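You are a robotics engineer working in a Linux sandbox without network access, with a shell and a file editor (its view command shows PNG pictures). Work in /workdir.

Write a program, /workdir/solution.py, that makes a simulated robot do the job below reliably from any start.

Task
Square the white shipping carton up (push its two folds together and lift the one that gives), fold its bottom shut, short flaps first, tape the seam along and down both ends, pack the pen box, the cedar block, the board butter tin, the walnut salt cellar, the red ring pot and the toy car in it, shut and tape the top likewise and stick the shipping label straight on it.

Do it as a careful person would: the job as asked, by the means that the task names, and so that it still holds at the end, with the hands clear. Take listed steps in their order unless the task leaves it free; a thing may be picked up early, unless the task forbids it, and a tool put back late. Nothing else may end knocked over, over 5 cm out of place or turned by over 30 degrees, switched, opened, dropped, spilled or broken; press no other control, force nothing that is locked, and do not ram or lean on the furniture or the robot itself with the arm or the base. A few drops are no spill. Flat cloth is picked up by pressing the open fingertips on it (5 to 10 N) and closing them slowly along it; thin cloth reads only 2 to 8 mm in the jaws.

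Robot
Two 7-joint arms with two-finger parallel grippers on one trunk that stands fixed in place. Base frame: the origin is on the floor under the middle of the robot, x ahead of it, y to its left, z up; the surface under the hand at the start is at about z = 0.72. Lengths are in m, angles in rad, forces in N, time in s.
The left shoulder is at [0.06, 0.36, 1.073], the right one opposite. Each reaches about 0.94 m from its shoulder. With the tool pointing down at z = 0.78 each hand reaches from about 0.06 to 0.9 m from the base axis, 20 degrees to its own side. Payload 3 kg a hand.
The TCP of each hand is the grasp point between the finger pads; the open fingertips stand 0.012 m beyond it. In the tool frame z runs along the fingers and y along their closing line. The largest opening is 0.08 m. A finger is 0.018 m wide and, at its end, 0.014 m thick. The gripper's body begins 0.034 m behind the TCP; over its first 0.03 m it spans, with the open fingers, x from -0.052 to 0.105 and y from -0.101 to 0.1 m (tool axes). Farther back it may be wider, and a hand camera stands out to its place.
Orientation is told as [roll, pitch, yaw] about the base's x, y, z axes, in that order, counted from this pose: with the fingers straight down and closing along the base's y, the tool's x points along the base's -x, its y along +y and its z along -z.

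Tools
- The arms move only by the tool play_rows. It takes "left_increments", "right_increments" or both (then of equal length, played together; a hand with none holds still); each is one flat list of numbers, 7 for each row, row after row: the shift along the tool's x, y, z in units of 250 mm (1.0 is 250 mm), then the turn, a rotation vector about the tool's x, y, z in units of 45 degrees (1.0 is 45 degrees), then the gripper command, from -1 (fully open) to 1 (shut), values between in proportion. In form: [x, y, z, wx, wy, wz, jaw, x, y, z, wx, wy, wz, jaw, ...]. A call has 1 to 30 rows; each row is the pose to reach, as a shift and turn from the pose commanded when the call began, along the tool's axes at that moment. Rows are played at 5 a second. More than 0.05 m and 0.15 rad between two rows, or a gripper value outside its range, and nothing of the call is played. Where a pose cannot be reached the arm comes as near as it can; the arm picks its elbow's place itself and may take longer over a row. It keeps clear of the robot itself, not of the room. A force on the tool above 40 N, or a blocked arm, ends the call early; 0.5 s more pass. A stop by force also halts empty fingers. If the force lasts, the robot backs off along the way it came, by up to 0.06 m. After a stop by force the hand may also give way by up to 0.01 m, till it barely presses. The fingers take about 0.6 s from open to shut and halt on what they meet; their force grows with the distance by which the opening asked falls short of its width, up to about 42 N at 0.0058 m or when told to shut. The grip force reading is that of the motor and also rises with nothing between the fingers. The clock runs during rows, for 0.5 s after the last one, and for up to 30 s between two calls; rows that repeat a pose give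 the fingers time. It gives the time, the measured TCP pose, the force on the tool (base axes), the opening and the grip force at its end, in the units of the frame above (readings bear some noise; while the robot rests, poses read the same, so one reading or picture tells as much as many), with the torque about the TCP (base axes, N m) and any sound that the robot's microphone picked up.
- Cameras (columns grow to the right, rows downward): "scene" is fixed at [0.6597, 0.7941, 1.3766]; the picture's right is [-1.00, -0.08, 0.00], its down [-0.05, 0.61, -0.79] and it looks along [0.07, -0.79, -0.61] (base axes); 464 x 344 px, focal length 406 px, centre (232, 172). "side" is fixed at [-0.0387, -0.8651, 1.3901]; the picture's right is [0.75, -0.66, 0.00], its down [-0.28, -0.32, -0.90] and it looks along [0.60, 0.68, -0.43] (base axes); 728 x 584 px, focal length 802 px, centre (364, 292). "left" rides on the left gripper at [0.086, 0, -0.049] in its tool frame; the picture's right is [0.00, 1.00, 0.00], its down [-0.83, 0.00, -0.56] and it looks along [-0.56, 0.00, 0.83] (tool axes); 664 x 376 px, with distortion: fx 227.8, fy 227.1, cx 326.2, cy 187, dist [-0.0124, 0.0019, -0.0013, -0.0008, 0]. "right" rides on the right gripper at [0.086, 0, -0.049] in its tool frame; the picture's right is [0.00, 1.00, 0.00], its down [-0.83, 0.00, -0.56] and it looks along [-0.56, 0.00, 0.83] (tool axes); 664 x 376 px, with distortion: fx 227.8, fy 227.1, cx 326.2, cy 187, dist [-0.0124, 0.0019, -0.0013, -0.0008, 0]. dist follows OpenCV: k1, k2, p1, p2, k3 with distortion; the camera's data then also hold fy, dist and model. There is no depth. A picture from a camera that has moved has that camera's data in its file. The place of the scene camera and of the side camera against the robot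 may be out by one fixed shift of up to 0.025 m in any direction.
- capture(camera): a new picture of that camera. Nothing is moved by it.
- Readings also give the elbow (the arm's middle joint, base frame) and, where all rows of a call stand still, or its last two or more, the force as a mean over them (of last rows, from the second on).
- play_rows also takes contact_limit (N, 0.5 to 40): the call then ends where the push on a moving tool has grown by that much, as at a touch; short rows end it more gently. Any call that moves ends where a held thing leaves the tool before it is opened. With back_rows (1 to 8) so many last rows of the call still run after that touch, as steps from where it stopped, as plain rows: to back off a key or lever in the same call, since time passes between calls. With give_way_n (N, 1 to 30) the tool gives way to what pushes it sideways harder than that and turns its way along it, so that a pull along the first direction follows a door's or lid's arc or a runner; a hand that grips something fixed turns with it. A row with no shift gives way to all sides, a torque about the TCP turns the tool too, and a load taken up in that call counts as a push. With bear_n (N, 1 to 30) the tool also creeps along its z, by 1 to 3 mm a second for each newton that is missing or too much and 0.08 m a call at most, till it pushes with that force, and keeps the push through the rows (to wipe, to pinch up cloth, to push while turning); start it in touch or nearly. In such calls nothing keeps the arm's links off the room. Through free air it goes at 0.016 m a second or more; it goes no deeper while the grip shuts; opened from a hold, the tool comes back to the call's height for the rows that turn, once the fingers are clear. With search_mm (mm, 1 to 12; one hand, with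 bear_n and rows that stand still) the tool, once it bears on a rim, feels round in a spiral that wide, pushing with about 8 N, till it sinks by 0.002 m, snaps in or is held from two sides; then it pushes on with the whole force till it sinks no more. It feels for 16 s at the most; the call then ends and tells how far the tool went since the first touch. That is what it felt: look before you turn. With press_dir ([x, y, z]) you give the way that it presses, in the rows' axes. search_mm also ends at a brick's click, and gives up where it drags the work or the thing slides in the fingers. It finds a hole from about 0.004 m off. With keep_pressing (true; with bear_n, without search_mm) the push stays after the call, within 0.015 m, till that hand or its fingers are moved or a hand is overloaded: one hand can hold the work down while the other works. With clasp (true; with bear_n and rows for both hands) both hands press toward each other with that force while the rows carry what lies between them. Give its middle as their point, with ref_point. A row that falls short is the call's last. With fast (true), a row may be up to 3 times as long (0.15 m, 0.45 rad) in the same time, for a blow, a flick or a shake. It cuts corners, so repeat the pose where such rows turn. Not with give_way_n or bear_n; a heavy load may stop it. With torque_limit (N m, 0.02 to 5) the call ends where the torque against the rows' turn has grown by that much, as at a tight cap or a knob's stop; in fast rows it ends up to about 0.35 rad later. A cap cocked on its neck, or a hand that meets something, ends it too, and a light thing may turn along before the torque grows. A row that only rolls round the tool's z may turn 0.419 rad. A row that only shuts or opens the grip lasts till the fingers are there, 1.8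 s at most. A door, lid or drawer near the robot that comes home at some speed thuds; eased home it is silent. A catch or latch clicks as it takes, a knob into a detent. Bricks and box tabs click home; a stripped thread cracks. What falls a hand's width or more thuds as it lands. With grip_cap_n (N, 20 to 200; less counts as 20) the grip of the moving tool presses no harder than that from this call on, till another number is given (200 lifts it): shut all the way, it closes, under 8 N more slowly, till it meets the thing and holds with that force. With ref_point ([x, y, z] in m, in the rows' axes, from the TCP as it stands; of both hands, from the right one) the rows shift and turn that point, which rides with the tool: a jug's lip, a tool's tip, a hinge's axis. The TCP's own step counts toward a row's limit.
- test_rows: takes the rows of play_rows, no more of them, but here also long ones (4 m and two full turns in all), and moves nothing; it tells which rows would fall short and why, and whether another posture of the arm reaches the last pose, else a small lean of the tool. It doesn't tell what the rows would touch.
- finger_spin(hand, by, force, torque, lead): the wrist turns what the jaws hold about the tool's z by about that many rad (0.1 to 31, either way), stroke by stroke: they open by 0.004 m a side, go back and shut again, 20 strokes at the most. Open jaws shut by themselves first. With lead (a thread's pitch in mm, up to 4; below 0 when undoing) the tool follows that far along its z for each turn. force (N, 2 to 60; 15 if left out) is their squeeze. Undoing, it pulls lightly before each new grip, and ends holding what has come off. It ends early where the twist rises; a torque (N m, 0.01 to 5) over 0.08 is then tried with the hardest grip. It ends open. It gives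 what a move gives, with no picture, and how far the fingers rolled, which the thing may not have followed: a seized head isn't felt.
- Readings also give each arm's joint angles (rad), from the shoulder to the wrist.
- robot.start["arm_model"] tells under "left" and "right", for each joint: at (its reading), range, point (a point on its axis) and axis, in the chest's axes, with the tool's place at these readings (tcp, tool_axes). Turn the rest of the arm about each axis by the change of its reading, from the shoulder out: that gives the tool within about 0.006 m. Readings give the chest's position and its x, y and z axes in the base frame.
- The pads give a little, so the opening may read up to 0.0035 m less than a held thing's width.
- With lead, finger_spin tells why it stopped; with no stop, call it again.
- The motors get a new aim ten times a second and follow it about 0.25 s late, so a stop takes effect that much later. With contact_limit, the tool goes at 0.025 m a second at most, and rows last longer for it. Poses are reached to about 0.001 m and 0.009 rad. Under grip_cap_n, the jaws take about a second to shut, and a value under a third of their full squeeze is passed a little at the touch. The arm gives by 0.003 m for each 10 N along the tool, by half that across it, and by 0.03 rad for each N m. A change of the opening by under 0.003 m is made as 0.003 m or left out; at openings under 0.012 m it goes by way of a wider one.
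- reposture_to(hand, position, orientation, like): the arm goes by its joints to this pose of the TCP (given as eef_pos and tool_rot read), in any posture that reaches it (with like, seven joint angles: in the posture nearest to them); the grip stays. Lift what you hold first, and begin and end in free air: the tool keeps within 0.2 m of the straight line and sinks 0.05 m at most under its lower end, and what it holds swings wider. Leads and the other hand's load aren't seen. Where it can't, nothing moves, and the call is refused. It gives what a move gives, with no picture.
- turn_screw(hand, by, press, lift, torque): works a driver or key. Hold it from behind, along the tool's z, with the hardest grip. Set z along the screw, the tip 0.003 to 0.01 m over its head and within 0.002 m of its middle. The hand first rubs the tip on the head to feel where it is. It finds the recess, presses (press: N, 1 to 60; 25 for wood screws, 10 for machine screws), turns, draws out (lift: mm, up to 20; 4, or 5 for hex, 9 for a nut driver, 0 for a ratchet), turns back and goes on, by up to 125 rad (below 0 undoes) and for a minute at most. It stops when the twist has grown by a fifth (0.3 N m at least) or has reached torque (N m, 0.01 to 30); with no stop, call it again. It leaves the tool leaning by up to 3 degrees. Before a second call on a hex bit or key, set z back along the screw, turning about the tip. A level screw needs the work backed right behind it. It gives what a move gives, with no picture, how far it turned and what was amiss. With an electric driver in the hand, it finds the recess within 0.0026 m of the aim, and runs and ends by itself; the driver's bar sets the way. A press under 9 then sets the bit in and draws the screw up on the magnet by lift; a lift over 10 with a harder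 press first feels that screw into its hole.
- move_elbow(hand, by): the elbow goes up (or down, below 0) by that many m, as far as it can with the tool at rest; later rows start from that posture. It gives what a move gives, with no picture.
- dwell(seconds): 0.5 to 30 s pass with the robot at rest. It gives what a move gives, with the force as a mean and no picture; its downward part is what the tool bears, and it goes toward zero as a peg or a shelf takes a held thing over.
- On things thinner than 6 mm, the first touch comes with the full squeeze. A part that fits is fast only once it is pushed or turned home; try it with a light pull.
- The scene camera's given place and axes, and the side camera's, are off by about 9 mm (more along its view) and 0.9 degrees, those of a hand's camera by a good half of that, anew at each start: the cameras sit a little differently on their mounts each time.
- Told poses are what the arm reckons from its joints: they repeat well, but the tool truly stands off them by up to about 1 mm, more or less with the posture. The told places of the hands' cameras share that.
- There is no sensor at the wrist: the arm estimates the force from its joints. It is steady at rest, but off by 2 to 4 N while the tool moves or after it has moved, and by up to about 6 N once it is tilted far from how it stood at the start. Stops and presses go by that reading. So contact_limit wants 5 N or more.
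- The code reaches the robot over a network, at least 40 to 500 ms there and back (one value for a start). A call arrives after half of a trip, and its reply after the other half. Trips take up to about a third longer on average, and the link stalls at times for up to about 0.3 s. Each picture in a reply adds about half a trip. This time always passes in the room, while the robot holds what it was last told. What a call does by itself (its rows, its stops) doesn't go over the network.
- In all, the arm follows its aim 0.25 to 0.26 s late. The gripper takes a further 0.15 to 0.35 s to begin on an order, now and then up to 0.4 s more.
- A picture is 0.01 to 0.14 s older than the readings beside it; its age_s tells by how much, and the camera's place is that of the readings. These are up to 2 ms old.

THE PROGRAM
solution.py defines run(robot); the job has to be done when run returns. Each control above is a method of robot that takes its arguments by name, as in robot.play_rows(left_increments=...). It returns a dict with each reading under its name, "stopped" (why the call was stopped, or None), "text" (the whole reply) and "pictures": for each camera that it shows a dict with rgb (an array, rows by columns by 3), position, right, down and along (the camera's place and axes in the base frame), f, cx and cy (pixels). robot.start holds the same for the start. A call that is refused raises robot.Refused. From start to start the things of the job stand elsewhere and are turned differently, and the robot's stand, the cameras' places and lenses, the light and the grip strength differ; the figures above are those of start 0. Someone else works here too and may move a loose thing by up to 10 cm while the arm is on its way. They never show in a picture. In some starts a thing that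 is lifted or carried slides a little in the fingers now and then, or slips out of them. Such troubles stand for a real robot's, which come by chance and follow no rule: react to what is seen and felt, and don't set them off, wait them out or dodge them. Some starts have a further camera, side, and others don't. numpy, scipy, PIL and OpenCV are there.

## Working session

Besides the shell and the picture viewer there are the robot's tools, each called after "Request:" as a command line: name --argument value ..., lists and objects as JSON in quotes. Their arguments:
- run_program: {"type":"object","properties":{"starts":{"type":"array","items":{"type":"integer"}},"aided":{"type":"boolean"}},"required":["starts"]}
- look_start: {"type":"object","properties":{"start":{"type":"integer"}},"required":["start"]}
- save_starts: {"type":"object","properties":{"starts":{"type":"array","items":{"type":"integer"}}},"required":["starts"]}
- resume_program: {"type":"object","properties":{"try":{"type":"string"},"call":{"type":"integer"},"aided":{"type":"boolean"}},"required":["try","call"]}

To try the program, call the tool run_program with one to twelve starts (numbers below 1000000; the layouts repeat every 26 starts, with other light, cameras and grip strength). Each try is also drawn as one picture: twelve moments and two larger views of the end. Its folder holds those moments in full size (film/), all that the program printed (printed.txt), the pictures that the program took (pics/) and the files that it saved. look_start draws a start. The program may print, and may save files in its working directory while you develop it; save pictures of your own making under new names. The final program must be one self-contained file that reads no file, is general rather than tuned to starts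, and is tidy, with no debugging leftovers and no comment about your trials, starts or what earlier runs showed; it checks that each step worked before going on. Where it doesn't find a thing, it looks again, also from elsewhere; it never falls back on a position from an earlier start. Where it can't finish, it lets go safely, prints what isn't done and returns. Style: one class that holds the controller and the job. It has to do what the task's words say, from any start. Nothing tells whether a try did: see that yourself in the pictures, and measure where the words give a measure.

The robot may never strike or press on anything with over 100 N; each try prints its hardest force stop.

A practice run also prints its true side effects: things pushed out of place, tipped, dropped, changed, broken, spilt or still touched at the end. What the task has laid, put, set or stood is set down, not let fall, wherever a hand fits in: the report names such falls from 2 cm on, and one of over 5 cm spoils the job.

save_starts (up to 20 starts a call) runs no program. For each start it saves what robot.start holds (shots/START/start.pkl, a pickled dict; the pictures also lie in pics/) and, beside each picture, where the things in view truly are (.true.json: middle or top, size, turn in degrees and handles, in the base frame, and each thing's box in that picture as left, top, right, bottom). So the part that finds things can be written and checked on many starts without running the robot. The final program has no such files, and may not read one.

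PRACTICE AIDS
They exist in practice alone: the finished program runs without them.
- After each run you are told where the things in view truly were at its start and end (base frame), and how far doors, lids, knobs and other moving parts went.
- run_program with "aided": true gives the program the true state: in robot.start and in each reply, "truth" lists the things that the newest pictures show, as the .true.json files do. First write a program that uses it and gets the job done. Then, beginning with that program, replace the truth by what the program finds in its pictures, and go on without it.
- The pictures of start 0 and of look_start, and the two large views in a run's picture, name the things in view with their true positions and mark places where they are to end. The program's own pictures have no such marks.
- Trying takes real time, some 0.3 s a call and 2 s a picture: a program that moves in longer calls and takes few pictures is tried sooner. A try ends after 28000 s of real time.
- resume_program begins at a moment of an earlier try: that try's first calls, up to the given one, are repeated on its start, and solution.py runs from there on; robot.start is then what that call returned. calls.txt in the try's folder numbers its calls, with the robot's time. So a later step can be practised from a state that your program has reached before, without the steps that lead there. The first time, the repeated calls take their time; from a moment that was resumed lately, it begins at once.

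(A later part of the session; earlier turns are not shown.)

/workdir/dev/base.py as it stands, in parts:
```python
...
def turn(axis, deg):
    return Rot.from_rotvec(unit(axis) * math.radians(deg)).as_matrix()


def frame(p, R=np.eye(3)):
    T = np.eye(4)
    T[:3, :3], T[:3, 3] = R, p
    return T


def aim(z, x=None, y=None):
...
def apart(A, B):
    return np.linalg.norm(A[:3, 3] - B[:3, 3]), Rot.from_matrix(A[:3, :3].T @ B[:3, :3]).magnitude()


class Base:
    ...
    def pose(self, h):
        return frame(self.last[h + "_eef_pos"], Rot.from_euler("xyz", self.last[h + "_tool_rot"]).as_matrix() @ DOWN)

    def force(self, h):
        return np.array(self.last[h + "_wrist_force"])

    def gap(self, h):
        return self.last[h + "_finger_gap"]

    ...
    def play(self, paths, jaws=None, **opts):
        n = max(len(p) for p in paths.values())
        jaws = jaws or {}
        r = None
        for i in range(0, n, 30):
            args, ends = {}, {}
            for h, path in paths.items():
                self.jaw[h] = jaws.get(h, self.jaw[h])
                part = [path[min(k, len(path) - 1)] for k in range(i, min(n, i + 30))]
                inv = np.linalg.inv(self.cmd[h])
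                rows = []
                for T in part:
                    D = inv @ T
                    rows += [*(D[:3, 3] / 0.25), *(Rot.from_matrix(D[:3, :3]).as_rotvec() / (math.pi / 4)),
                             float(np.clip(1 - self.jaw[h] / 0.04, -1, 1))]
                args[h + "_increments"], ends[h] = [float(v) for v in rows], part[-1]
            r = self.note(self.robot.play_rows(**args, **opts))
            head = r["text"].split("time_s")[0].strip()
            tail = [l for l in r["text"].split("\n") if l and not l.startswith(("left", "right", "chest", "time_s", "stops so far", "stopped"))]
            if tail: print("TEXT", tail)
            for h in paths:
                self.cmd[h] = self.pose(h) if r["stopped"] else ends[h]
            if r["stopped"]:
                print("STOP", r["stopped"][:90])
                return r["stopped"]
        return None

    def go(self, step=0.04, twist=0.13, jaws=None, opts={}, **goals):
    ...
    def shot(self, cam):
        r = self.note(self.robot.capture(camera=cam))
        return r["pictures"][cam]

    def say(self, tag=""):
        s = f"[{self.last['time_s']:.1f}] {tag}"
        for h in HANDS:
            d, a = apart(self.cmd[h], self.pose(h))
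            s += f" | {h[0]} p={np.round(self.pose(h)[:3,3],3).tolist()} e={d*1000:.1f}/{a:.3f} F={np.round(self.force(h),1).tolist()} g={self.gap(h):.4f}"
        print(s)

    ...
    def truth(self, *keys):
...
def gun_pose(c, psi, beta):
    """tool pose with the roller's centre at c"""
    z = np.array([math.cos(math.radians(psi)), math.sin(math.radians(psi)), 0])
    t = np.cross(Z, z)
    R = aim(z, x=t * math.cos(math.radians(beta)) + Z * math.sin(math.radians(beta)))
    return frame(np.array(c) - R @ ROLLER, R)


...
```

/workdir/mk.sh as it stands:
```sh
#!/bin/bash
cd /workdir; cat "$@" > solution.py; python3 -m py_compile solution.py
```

View /workdir/v/m.png

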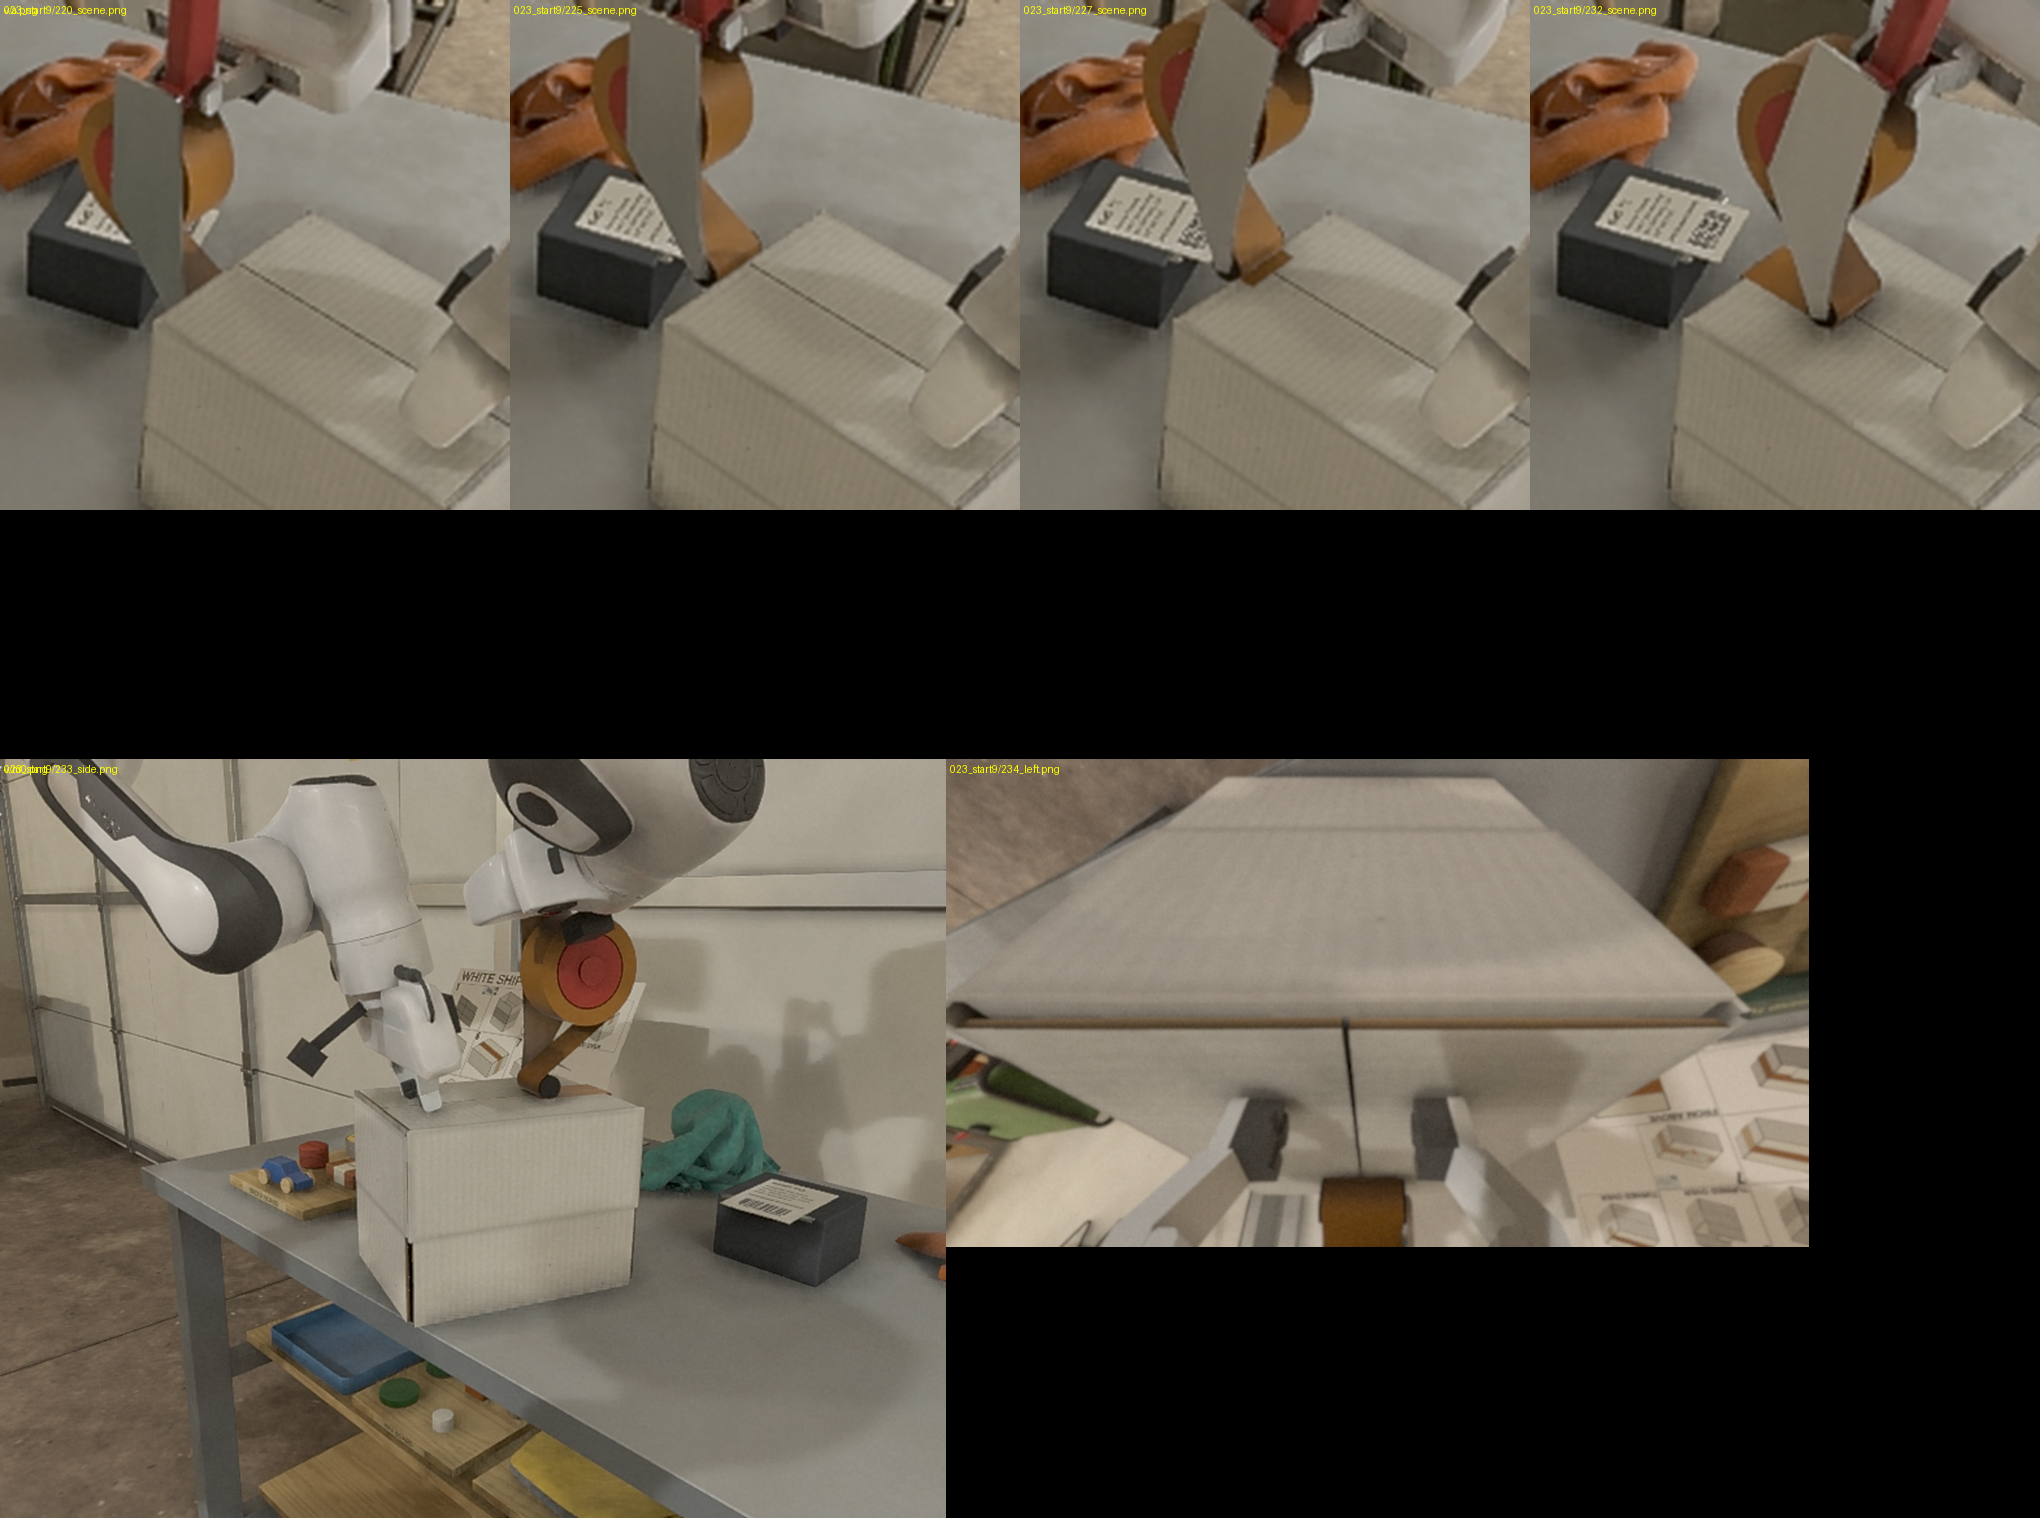

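```bash
cd /workdir; grep -n "26[45]\.[0-9] s" runs/023_start9/calls.txt
cat > dev/e11.py <<'E'
def run(robot):
    b = Base(robot); b.jaw['right']=0
    def st(t='',cam='side'):
        b.say(t); b.shot(cam); b.truth('tape')
    c=np.array([0.6865,-0.1215,0.907]); u=turn(Z,-20)@X; v=turn(Z,-20)@Y
    K=frame([0,0,0],turn(Y,-17))
    def Q(uu,h,beta): return gun_pose(c+uu*u+h*Z,70,beta)@K
    def s(t): print(t,np.round(b.force('right')@np.array([u,v,Z]).T,1),b.gap('right'),np.round(apart(b.cmd['right'],b.pose('right')),4),b.last['right_wrist_torque'])
    for uu,h in ((0.128,-0.05),(0.128,-0.04),(0.125,-0.04),(0.125,-0.03),(0.121,-0.03),(0.121,-0.02)):
        b.go(right=Q(uu,h,95),step=0.003); s((uu,h))
    b.go(right=Q(0.15,-0.02,95),step=0.01); s('off'); st('off','scene')
    b.go(right=Q(0.15,-0.05,115),step=0.01); s('off'); print(b.last['right_joint angles'])
    for uu,h in ((0.135,-0.05),(0.131,-0.05),(0.131,-0.04),(0.128,-0.04),(0.128,-0.03),(0.124,-0.03),(0.124,-0.02)):
        b.go(right=Q(uu,h,115),step=0.003); s((uu,h))
    st('end','scene')
E
./mk.sh dev/base.py dev/e11.py; sed -i 's/if tail: print("TEXT", tail)/if tail: print("   TEXT", tail)/' dev/base.py
```

```text
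172:172 264.1 s play_rows
173:173 264.9 s play_rows
174:174 265.0 s capture
```

Request:
resume_program --try "023_start9" --call 174 --aided true

```text
start 9: the program ran to its end; ended at 284 s after 17 calls; force stops 0; side effects: wj carton back bottom is still touched; wj carton front bottom is still touched; wj gun is still touched; picture: runs/024_start9/film.png
truly, at the start (base frame, m): white shipping carton middle [0.74, -0.035, 0.722], turned -90.0 degrees; pen box middle [0.887, 0.225, 0.747], turned -89.0 degrees; white shipping carton inside top [0.695, -0.035, 0.808], turned -90.0 degrees; cedar block middle [0.72, 0.181, 0.746], turned -93.0 degrees; board butter tin middle [0.805, 0.273, 0.748], turned -90.0 degrees; walnut salt cellar middle [0.805, 0.179, 0.753], turned -90.0 degrees; red ring pot middle [0.72, 0.275, 0.752], turned -90.0 degrees; toy car middle [0.645, 0.225, 0.752], turned -86.0 degrees; shipping label middle [0.924, -0.32, 0.795], turned -90.0 degrees; white shipping carton back bottom flap middle [0.646, -0.205, 0.732], turned to 0.0 degrees (shut 90.0, open 0.0); white shipping carton right bottom flap middle [0.65, -0.24, 0.725], turned to -0.0 degrees (shut 90.0, open 0.0); white shipping carton back wall middle [0.74, -0.205, 0.732], turned to 178.0 degrees (shut 90.0, open 0.0); white shipping carton right wall middle [0.74, -0.24, 0.725], turned to 2.0 degrees (shut 90.0, open 0.0); white shipping carton front bottom flap middle [0.646, -0.035, 0.722], turned to 0.0 degrees (shut 90.0, open 0.0); order board middle [0.765, 0.225, 0.727], turned -90.0 degrees; white shipping carton left bottom flap middle [0.65, 0.0, 0.729], turned to 0.0 degrees (shut 90.0, open 0.0)
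truly, at the end (base frame, m): white shipping carton middle [0.656, -0.203, 0.856], turned -20.0 degrees; pen box middle [0.887, 0.225, 0.747], turned -89.0 degrees; white shipping carton inside top [0.686, -0.121, 0.901], turned -20.0 degrees; cedar block middle [0.72, 0.181, 0.746], turned -93.0 degrees; board butter tin middle [0.805, 0.273, 0.748], turned -90.0 degrees; walnut salt cellar middle [0.805, 0.18, 0.753], turned -90.0 degrees; red ring pot middle [0.72, 0.275, 0.752], turned -90.0 degrees; toy car middle [0.645, 0.225, 0.752], turned -86.0 degrees; shipping label middle [0.924, -0.32, 0.795], turned -90.0 degrees; white shipping carton left bottom flap middle [0.612, -0.094, 0.903], turned to 89.7 degrees (shut 90.0, open 0.0); red tape gun middle [0.893, -0.196, 1.004], turned 158.0 degrees; white shipping carton left wall middle [0.571, -0.079, 0.856], turned to 89.8 degrees (shut 90.0, open 0.0); white shipping carton front bottom flap middle [0.671, -0.162, 0.907], turned to 89.9 degrees (shut 90.0, open 0.0); white shipping carton back bottom flap middle [0.701, -0.08, 0.907], turned to 90.0 degrees (shut 90.0, open 0.0); white shipping carton back wall middle [0.716, -0.04, 0.856], turned to 90.2 degrees (shut 90.0, open 0.0); white shipping carton right bottom flap middle [0.76, -0.148, 0.903], turned to 89.7 degrees (shut 90.0, open 0.0)
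truly, parts that move: white shipping carton back bottom flap turns from 90 (shut) to 0 (open) degrees: 0 at the start, 0 to 90 on the way, 90 at the end; white shipping carton right bottom flap turns from 90 (shut) to 0 (open) degrees: -0 at the start, -0 to 89.7 on the way, 89.7 at the end; white shipping carton back wall turns from 90 (shut) to 0 (open) degrees: 178 at the start, 90.1 to 178 on the way, 90.2 at the end; white shipping carton right wall turns from 90 (shut) to 0 (open) degrees: 2 at the start, 2 to 2 on the way, 2 at the end; white shipping carton front bottom flap turns from 90 (shut) to 0 (open) degrees: 0 at the start, 0 to 89.9 on the way, 89.9 at the end; white shipping carton left bottom flap turns from 90 (shut) to 0 (open) degrees: 0 at the start, 0 to 89.7 on the way, 89.7 at the end; white shipping carton left wall turns from 90 (shut) to 0 (open) degrees: 89.9 at the start, 89.8 to 89.9 on the way, 89.8 at the end
(0.128, -0.05) [ 2.6 -1.2 -2.1] 0.0225 [0.001  0.0059] [-0.53, -0.33, -0.47]
TEXT ['heard: rip']
(0.128, -0.04) [ 3.2 -0.2 -2.9] 0.0226 [0.0008 0.0073] [-0.47, -0.6, -0.34]
(0.125, -0.04) [ 3.7  0.6 -2.9] 0.0227 [0.0008 0.0069] [-0.75, -0.49, -0.37]
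TEXT ['heard: rip']
(0.125, -0.03) [ 0.8  0.3 -3.8] 0.0227 [0.0011 0.0072] [-0.67, -0.49, -0.7]
(0.121, -0.03) [ 2.3 -0.5 -4.3] 0.0231 [0.0008 0.0083] [-0.44, -0.73, -0.38]
(0.121, -0.02) [ 2.7  0.2 -3.3] 0.0233 [0.0008 0.0076] [-0.57, -0.57, -0.52]
off [-1.9 -0.4 -2.8] 0.022 [0.0011 0.0227] [-0.51, 0.14, -0.59]
[273.2] off | l p=[0.611, -0.094, 0.923] e=0.5/0.000 F=[-4.4, -2.1, 11.0] g=0.0391 | r p=[0.872, -0.189, 1.057] e=1.1/0.023 F=[-1.9, 0.3, -2.8] g=0.0220
   T: C [0.656, -0.203, 0.856] yaw -20.0 tilt 90; baW=90; bbf=90; fbf=90; in [0.686, -0.121, 0.901]; lbf=90; leW=90; rbf=90; red tape gun [0.885, -0.193, 1.021] yaw 152.0 tilt 91
TEXT ['heard: snap']
off [-1.3 -0.6 -3.4] 0.022 [0.0209 0.0661] [-0.49, -0.06, -0.2]
[-0.086, 1.318, 0.276, 0.463, 1.066, 1.258, 1.84]
TEXT ['heard: rip']
(0.135, -0.05) [ 1.  -0.2 -3.6] 0.0222 [0.02   0.0873] [-0.45, -0.52, -0.44]
(0.131, -0.05) [ 2.1 -0.1 -2.7] 0.0224 [0.0189 0.0887] [-0.44, -0.71, -0.37]
(0.131, -0.04) [ 1.9  0.1 -2.8] 0.0226 [0.0192 0.0879] [-0.83, -0.74, -0.57]
(0.128, -0.04) [ 4.6  0.4 -2.8] 0.0229 [0.0195 0.0905] [-0.53, -0.59, -0.32]
TEXT ['heard: rip']
(0.128, -0.03) [ 1.9  0.5 -3.4] 0.023 [0.0203 0.0899] [-0.8, -0.58, -0.5]
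(0.124, -0.03) [ 3.8  1.2 -3.8] 0.0234 [0.0193 0.0918] [-0.71, -0.51, -0.39]
(0.124, -0.02) [ 3.2  0.2 -3.6] 0.0237 [0.0202 0.0882] [-0.84, -0.61, -0.48]
[284.1] end | l p=[0.61, -0.094, 0.923] e=0.9/0.001 F=[-5.0, -1.7, 10.8] g=0.0391 | r p=[0.885, -0.193, 1.042] e=20.2/0.088 F=[3.1, -0.9, -3.6] g=0.0237
   T: C [0.656, -0.203, 0.856] yaw -20.0 tilt 90; baW=90; bbf=90; fbf=90; in [0.686, -0.121, 0.901]; lbf=90; leW=90; rbf=90; red tape gun [0.893, -0.196, 1.004] yaw 158.0 tilt 91
```

```bash
cd /workdir
cat > dev/e12.py <<'E'
def run(robot):
    b = Base(robot); b.jaw['right']=0
    def st(t='',cam='side'):
        b.say(t); b.shot(cam); b.truth('tape')
    def up(T,h): return frame(T[:3,3]+Z*h,T[:3,:3])
    c=np.array([0.6865,-0.1215,0.907]); u=turn(Z,-20)@X; v=turn(Z,-20)@Y
    K=frame([0,0,0],turn(Y,-17))
    def Q(uu,h,beta): return gun_pose(c+uu*u+h*Z,70,beta)@K
    def s(t): print(t,np.round(b.force('right')@np.array([u,v,Z]).T,1),b.gap('right'),np.round(apart(b.cmd['right'],b.pose('right')),4),b.last['right_wrist_torque'])
    b.cmd['right']=Q(0.05,0.010,80)
    b.go(left=up(b.cmd['left'],0.03),step=0.01); st('lifted')
    H=frame(c+0.068*v+0.0*u+Z*0.0095,turn(u,-40)@aim(-Z,x=v))
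    b.go(left=[frame(b.cmd['left'][:3,3]+0.1*v+Z*0.03,b.cmd['left'][:3,:3]),frame(H[:3,3]+0.06*v+Z*0.04,H[:3,:3]),up(H,0.02)],jaws=dict(left=0.06))
    b.go(left=H,step=0.005); st('H2')
    b.go(right=Q(-0.04,0.010,60),step=0.01); s('mid')
    b.go(right=Q(-0.12,0.010,45),step=0.01); s('near'); st('near','scene')
    def C(a,r=0.008): return Q(-0.12-r*math.sin(math.radians(a))-0.003*a/90,0.002+r*math.cos(math.radians(a)),45-a*30/90)
    b.go(right=[C(a) for a in (0,20,45,70,90)],step=0.003); s('corner'); st('corner'); print(b.last['right_joint angles'])
    for h in (-0.015,-0.035,-0.055):
        b.go(right=Q(-0.13,h,15),step=0.004); s(h)
    st('down')
    for be in (25,35,45,55):
        b.go(right=Q(-0.13,-0.055,be),twist=0.04); s(be)
    st('tilt')
E
./mk.sh dev/base.py dev/e12.py
```

```text
(no output)
```

Request:
resume_program --try "023_start9" --call 188 --aided true

```text
start 9: the program ran to its end; ended at 317 s after 20 calls; force stops 0; side effects: wj carton back bottom is still touched; wj gun is still touched; picture: runs/025_start9/film.png
truly, at the start (base frame, m): white shipping carton middle [0.74, -0.035, 0.722], turned -90.0 degrees; pen box middle [0.887, 0.225, 0.747], turned -89.0 degrees; white shipping carton inside top [0.695, -0.035, 0.808], turned -90.0 degrees; cedar block middle [0.72, 0.181, 0.746], turned -93.0 degrees; board butter tin middle [0.805, 0.273, 0.748], turned -90.0 degrees; walnut salt cellar middle [0.805, 0.179, 0.753], turned -90.0 degrees; red ring pot middle [0.72, 0.275, 0.752], turned -90.0 degrees; toy car middle [0.645, 0.225, 0.752], turned -86.0 degrees; shipping label middle [0.924, -0.32, 0.795], turned -90.0 degrees; white shipping carton back bottom flap middle [0.646, -0.205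, 0.732], turned to 0.0 degrees (shut 90.0, open 0.0); white shipping carton right bottom flap middle [0.65, -0.24, 0.725], turned to -0.0 degrees (shut 90.0, open 0.0); white shipping carton back wall middle [0.74, -0.205, 0.732], turned to 178.0 degrees (shut 90.0, open 0.0); white shipping carton right wall middle [0.74, -0.24, 0.725], turned to 2.0 degrees (shut 90.0, open 0.0); white shipping carton front bottom flap middle [0.646, -0.035, 0.722], turned to 0.0 degrees (shut 90.0, open 0.0); order board middle [0.765, 0.225, 0.727], turned -90.0 degrees; white shipping carton left bottom flap middle [0.65, 0.0, 0.729], turned to 0.0 degrees (shut 90.0, open 0.0)
truly, at the end (base frame, m): white shipping carton middle [0.679, -0.204, 0.856], turned -15.0 degrees; pen box middle [0.887, 0.225, 0.747], turned -89.0 degrees; white shipping carton inside top [0.702, -0.12, 0.901], turned -15.0 degrees; cedar block middle [0.72, 0.181, 0.746], turned -93.0 degrees; board butter tin middle [0.805, 0.273, 0.748], turned -90.0 degrees; walnut salt cellar middle [0.805, 0.18, 0.753], turned -90.0 degrees; red ring pot middle [0.72, 0.275, 0.752], turned -90.0 degrees; toy car middle [0.645, 0.225, 0.752], turned -86.0 degrees; shipping label middle [0.924, -0.32, 0.795], turned -90.0 degrees; white shipping carton back bottom flap middle [0.714, -0.078, 0.907], turned to 90.3 degrees (shut 90.0, open 0.0); red tape gun middle [0.536, -0.065, 1.023], turned -18.0 degrees; white shipping carton back wall middle [0.725, -0.037, 0.856], turned to 90.1 degrees (shut 90.0, open 0.0); white shipping carton left bottom flap middle [0.626, -0.099, 0.903], turned to 90.0 degrees (shut 90.0, open 0.0); white shipping carton front bottom flap middle [0.69, -0.162, 0.907], turned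 to 90.2 degrees (shut 90.0, open 0.0); white shipping carton left wall middle [0.584, -0.088, 0.856], turned to 89.9 degrees (shut 90.0, open 0.0); white shipping carton right wall middle [0.819, -0.153, 0.856], turned to 89.9 degrees (shut 90.0, open 0.0)
truly, parts that move: white shipping carton back bottom flap turns from 90 (shut) to 0 (open) degrees: 0 at the start, 0 to 90.3 on the way, 90.3 at the end; white shipping carton right bottom flap turns from 90 (shut) to 0 (open) degrees: -0 at the start, -0 to 90 on the way, 90 at the end; white shipping carton back wall turns from 90 (shut) to 0 (open) degrees: 178 at the start, 90.1 to 178 on the way, 90.1 at the end; white shipping carton right wall turns from 90 (shut) to 0 (open) degrees: 2 at the start, 2 to 89.9 on the way, 89.9 at the end; white shipping carton front bottom flap turns from 90 (shut) to 0 (open) degrees: 0 at the start, 0 to 90.3 on the way, 90.2 at the end; white shipping carton left bottom flap turns from 90 (shut) to 0 (open) degrees: 0 at the start, 0 to 90 on the way, 90 at the end; white shipping carton left wall turns from 90 (shut) to 0 (open) degrees: 89.9 at the start, 89.8 to 89.9 on the way, 89.9 at the end
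, 1.069] yaw -16.0 tilt 91
[290.0] H2 | l p=[0.71, -0.057, 0.924] e=7.1/0.006 F=[-3.9, 0.6, 18.1] g=0.0597 | r p=[0.735, -0.14, 1.098] e=3.7/0.003 F=[-0.8, -0.4, 5.6] g=0.0220
   T: C [0.656, -0.203, 0.856] yaw -20.0 tilt 90; baW=90; bbf=90; fbf=90; in [0.686, -0.121, 0.901]; lbf=90; leW=90; rbf=90; red tape gun [0.757, -0.147, 1.069] yaw -16.0 tilt 91
   TEXT ['heard: rip, rip']
mid [0.3 0.  4.1] 0.022 [0.0018 0.0142] [-0.46, -0.32, -0.19]
   TEXT ['heard: rip, rip']
near [-2.4 -0.1  4.4] 0.0221 [0.0014 0.0081] [-0.63, -0.2, -0.19]
[297.2] near | l p=[0.71, -0.057, 0.924] e=7.1/0.006 F=[-3.7, 0.2, 17.7] g=0.0597 | r p=[0.479, -0.047, 1.065] e=1.4/0.008 F=[-2.3, 0.7, 4.4] g=0.0221
   T: C [0.656, -0.203, 0.856] yaw -20.0 tilt 90; baW=90; bbf=90; fbf=90; in [0.686, -0.121, 0.901]; lbf=90; leW=90; rbf=90; red tape gun [0.513, -0.059, 1.055] yaw -19.0 tilt 90
corner [-5.4 -1.4  2.6] 0.022 [0.0019 0.0112] [-0.57, -0.3, -0.13]
[305.8] corner | l p=[0.71, -0.057, 0.924] e=7.1/0.006 F=[-3.1, -0.1, 18.3] g=0.0597 | r p=[0.412, -0.021, 0.987] e=1.9/0.011 F=[-5.6, 0.5, 2.6] g=0.0220
   T: C [0.656, -0.203, 0.856] yaw -20.0 tilt 90; baW=90; bbf=90; fbf=90; in [0.686, -0.121, 0.901]; lbf=90; leW=90; rbf=90; red tape gun [0.446, -0.033, 0.996] yaw -20.0 tilt 90
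[0.426, -0.119, 0.269, 2.798, 2.862, 1.059, -1.176]
-0.015 [-8.7  0.6  4.8] 0.0237 [0.004 0.024] [-0.71, -0.64, -0.09]
-0.035 [-18.1   0.1   9.5] 0.0254 [0.007  0.0418] [-0.95, -0.94, -0.18]
-0.055 [-20.8  -0.4  13.2] 0.0272 [0.0089 0.0694] [-1.1, -1.7, -0.13]
[310.9] down | l p=[0.713, -0.056, 0.923] e=7.7/0.015 F=[8.2, -4.9, 14.4] g=0.0585 | r p=[0.407, -0.019, 0.934] e=8.9/0.069 F=[-19.7, 6.7, 13.2] g=0.0272
   T: C [0.663, -0.203, 0.856] yaw -19.0 tilt 90; baW=90; bbf=90; fbf=90; in [0.691, -0.121, 0.901]; lbf=90; leW=90; rbf=90; red tape gun [0.436, -0.029, 0.954] yaw -20.0 tilt 90
25 [-4.3 -0.8  8.7] 0.0291 [0.0042 0.0638] [-0.98, -1.38, -0.44]
   TEXT ['heard: rip']
35 [-3.   0.4  7.4] 0.0302 [0.0044 0.0601] [-0.92, -1.52, -0.46]
45 [-2.7 -0.2 11.1] 0.0316 [0.0056 0.0729] [-0.91, -1.96, -0.44]
   TEXT ['heard: rip']
55 [-3.8 -0.3 14.9] 0.0337 [0.008  0.0851] [-1.37, -2.12, -0.55]
[317.2] tilt | l p=[0.714, -0.055, 0.924] e=8.8/0.013 F=[9.8, -2.9, 16.6] g=0.0573 | r p=[0.497, -0.051, 1.022] e=8.0/0.085 F=[-3.7, 1.0, 14.9] g=0.0337
   T: C [0.679, -0.204, 0.856] yaw -15.0 tilt 90; baW=90; bbf=90; fbf=90; in [0.702, -0.12, 0.901]; lbf=90; leW=90; rbf=90; red tape gun [0.536, -0.065, 1.023] yaw -18.0 tilt 91
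```

```bash
cd /workdir; ls; ls runs; ls runs/025_start9 runs/025_start9/pics
```

```text
__pycache__
dev
mk.sh
mont.py
pics
runs
shots
solution.py
start0
v
003_start9
004_start6
005_start9
006_start9
007_start9
008_start9
009_start9
010_start9
011_start9
012_start9
013_start9
014_start9
015_start9
016_start9
017_start9
018_start9
019_start9
020_start9
021_start9
022_start9
023_start9
024_start9
025_start9
runs/025_start9:
calls.txt
film
film.png
pics
printed.txt
solution.py

runs/025_start9/pics:
239_left.json
239_left.png
241_side.json
241_side.png
244_side.json
244_side.png
248_scene.json
248_scene.png
251_side.json
251_side.png
255_side.json
255_side.png
261_side.json
261_side.png
```

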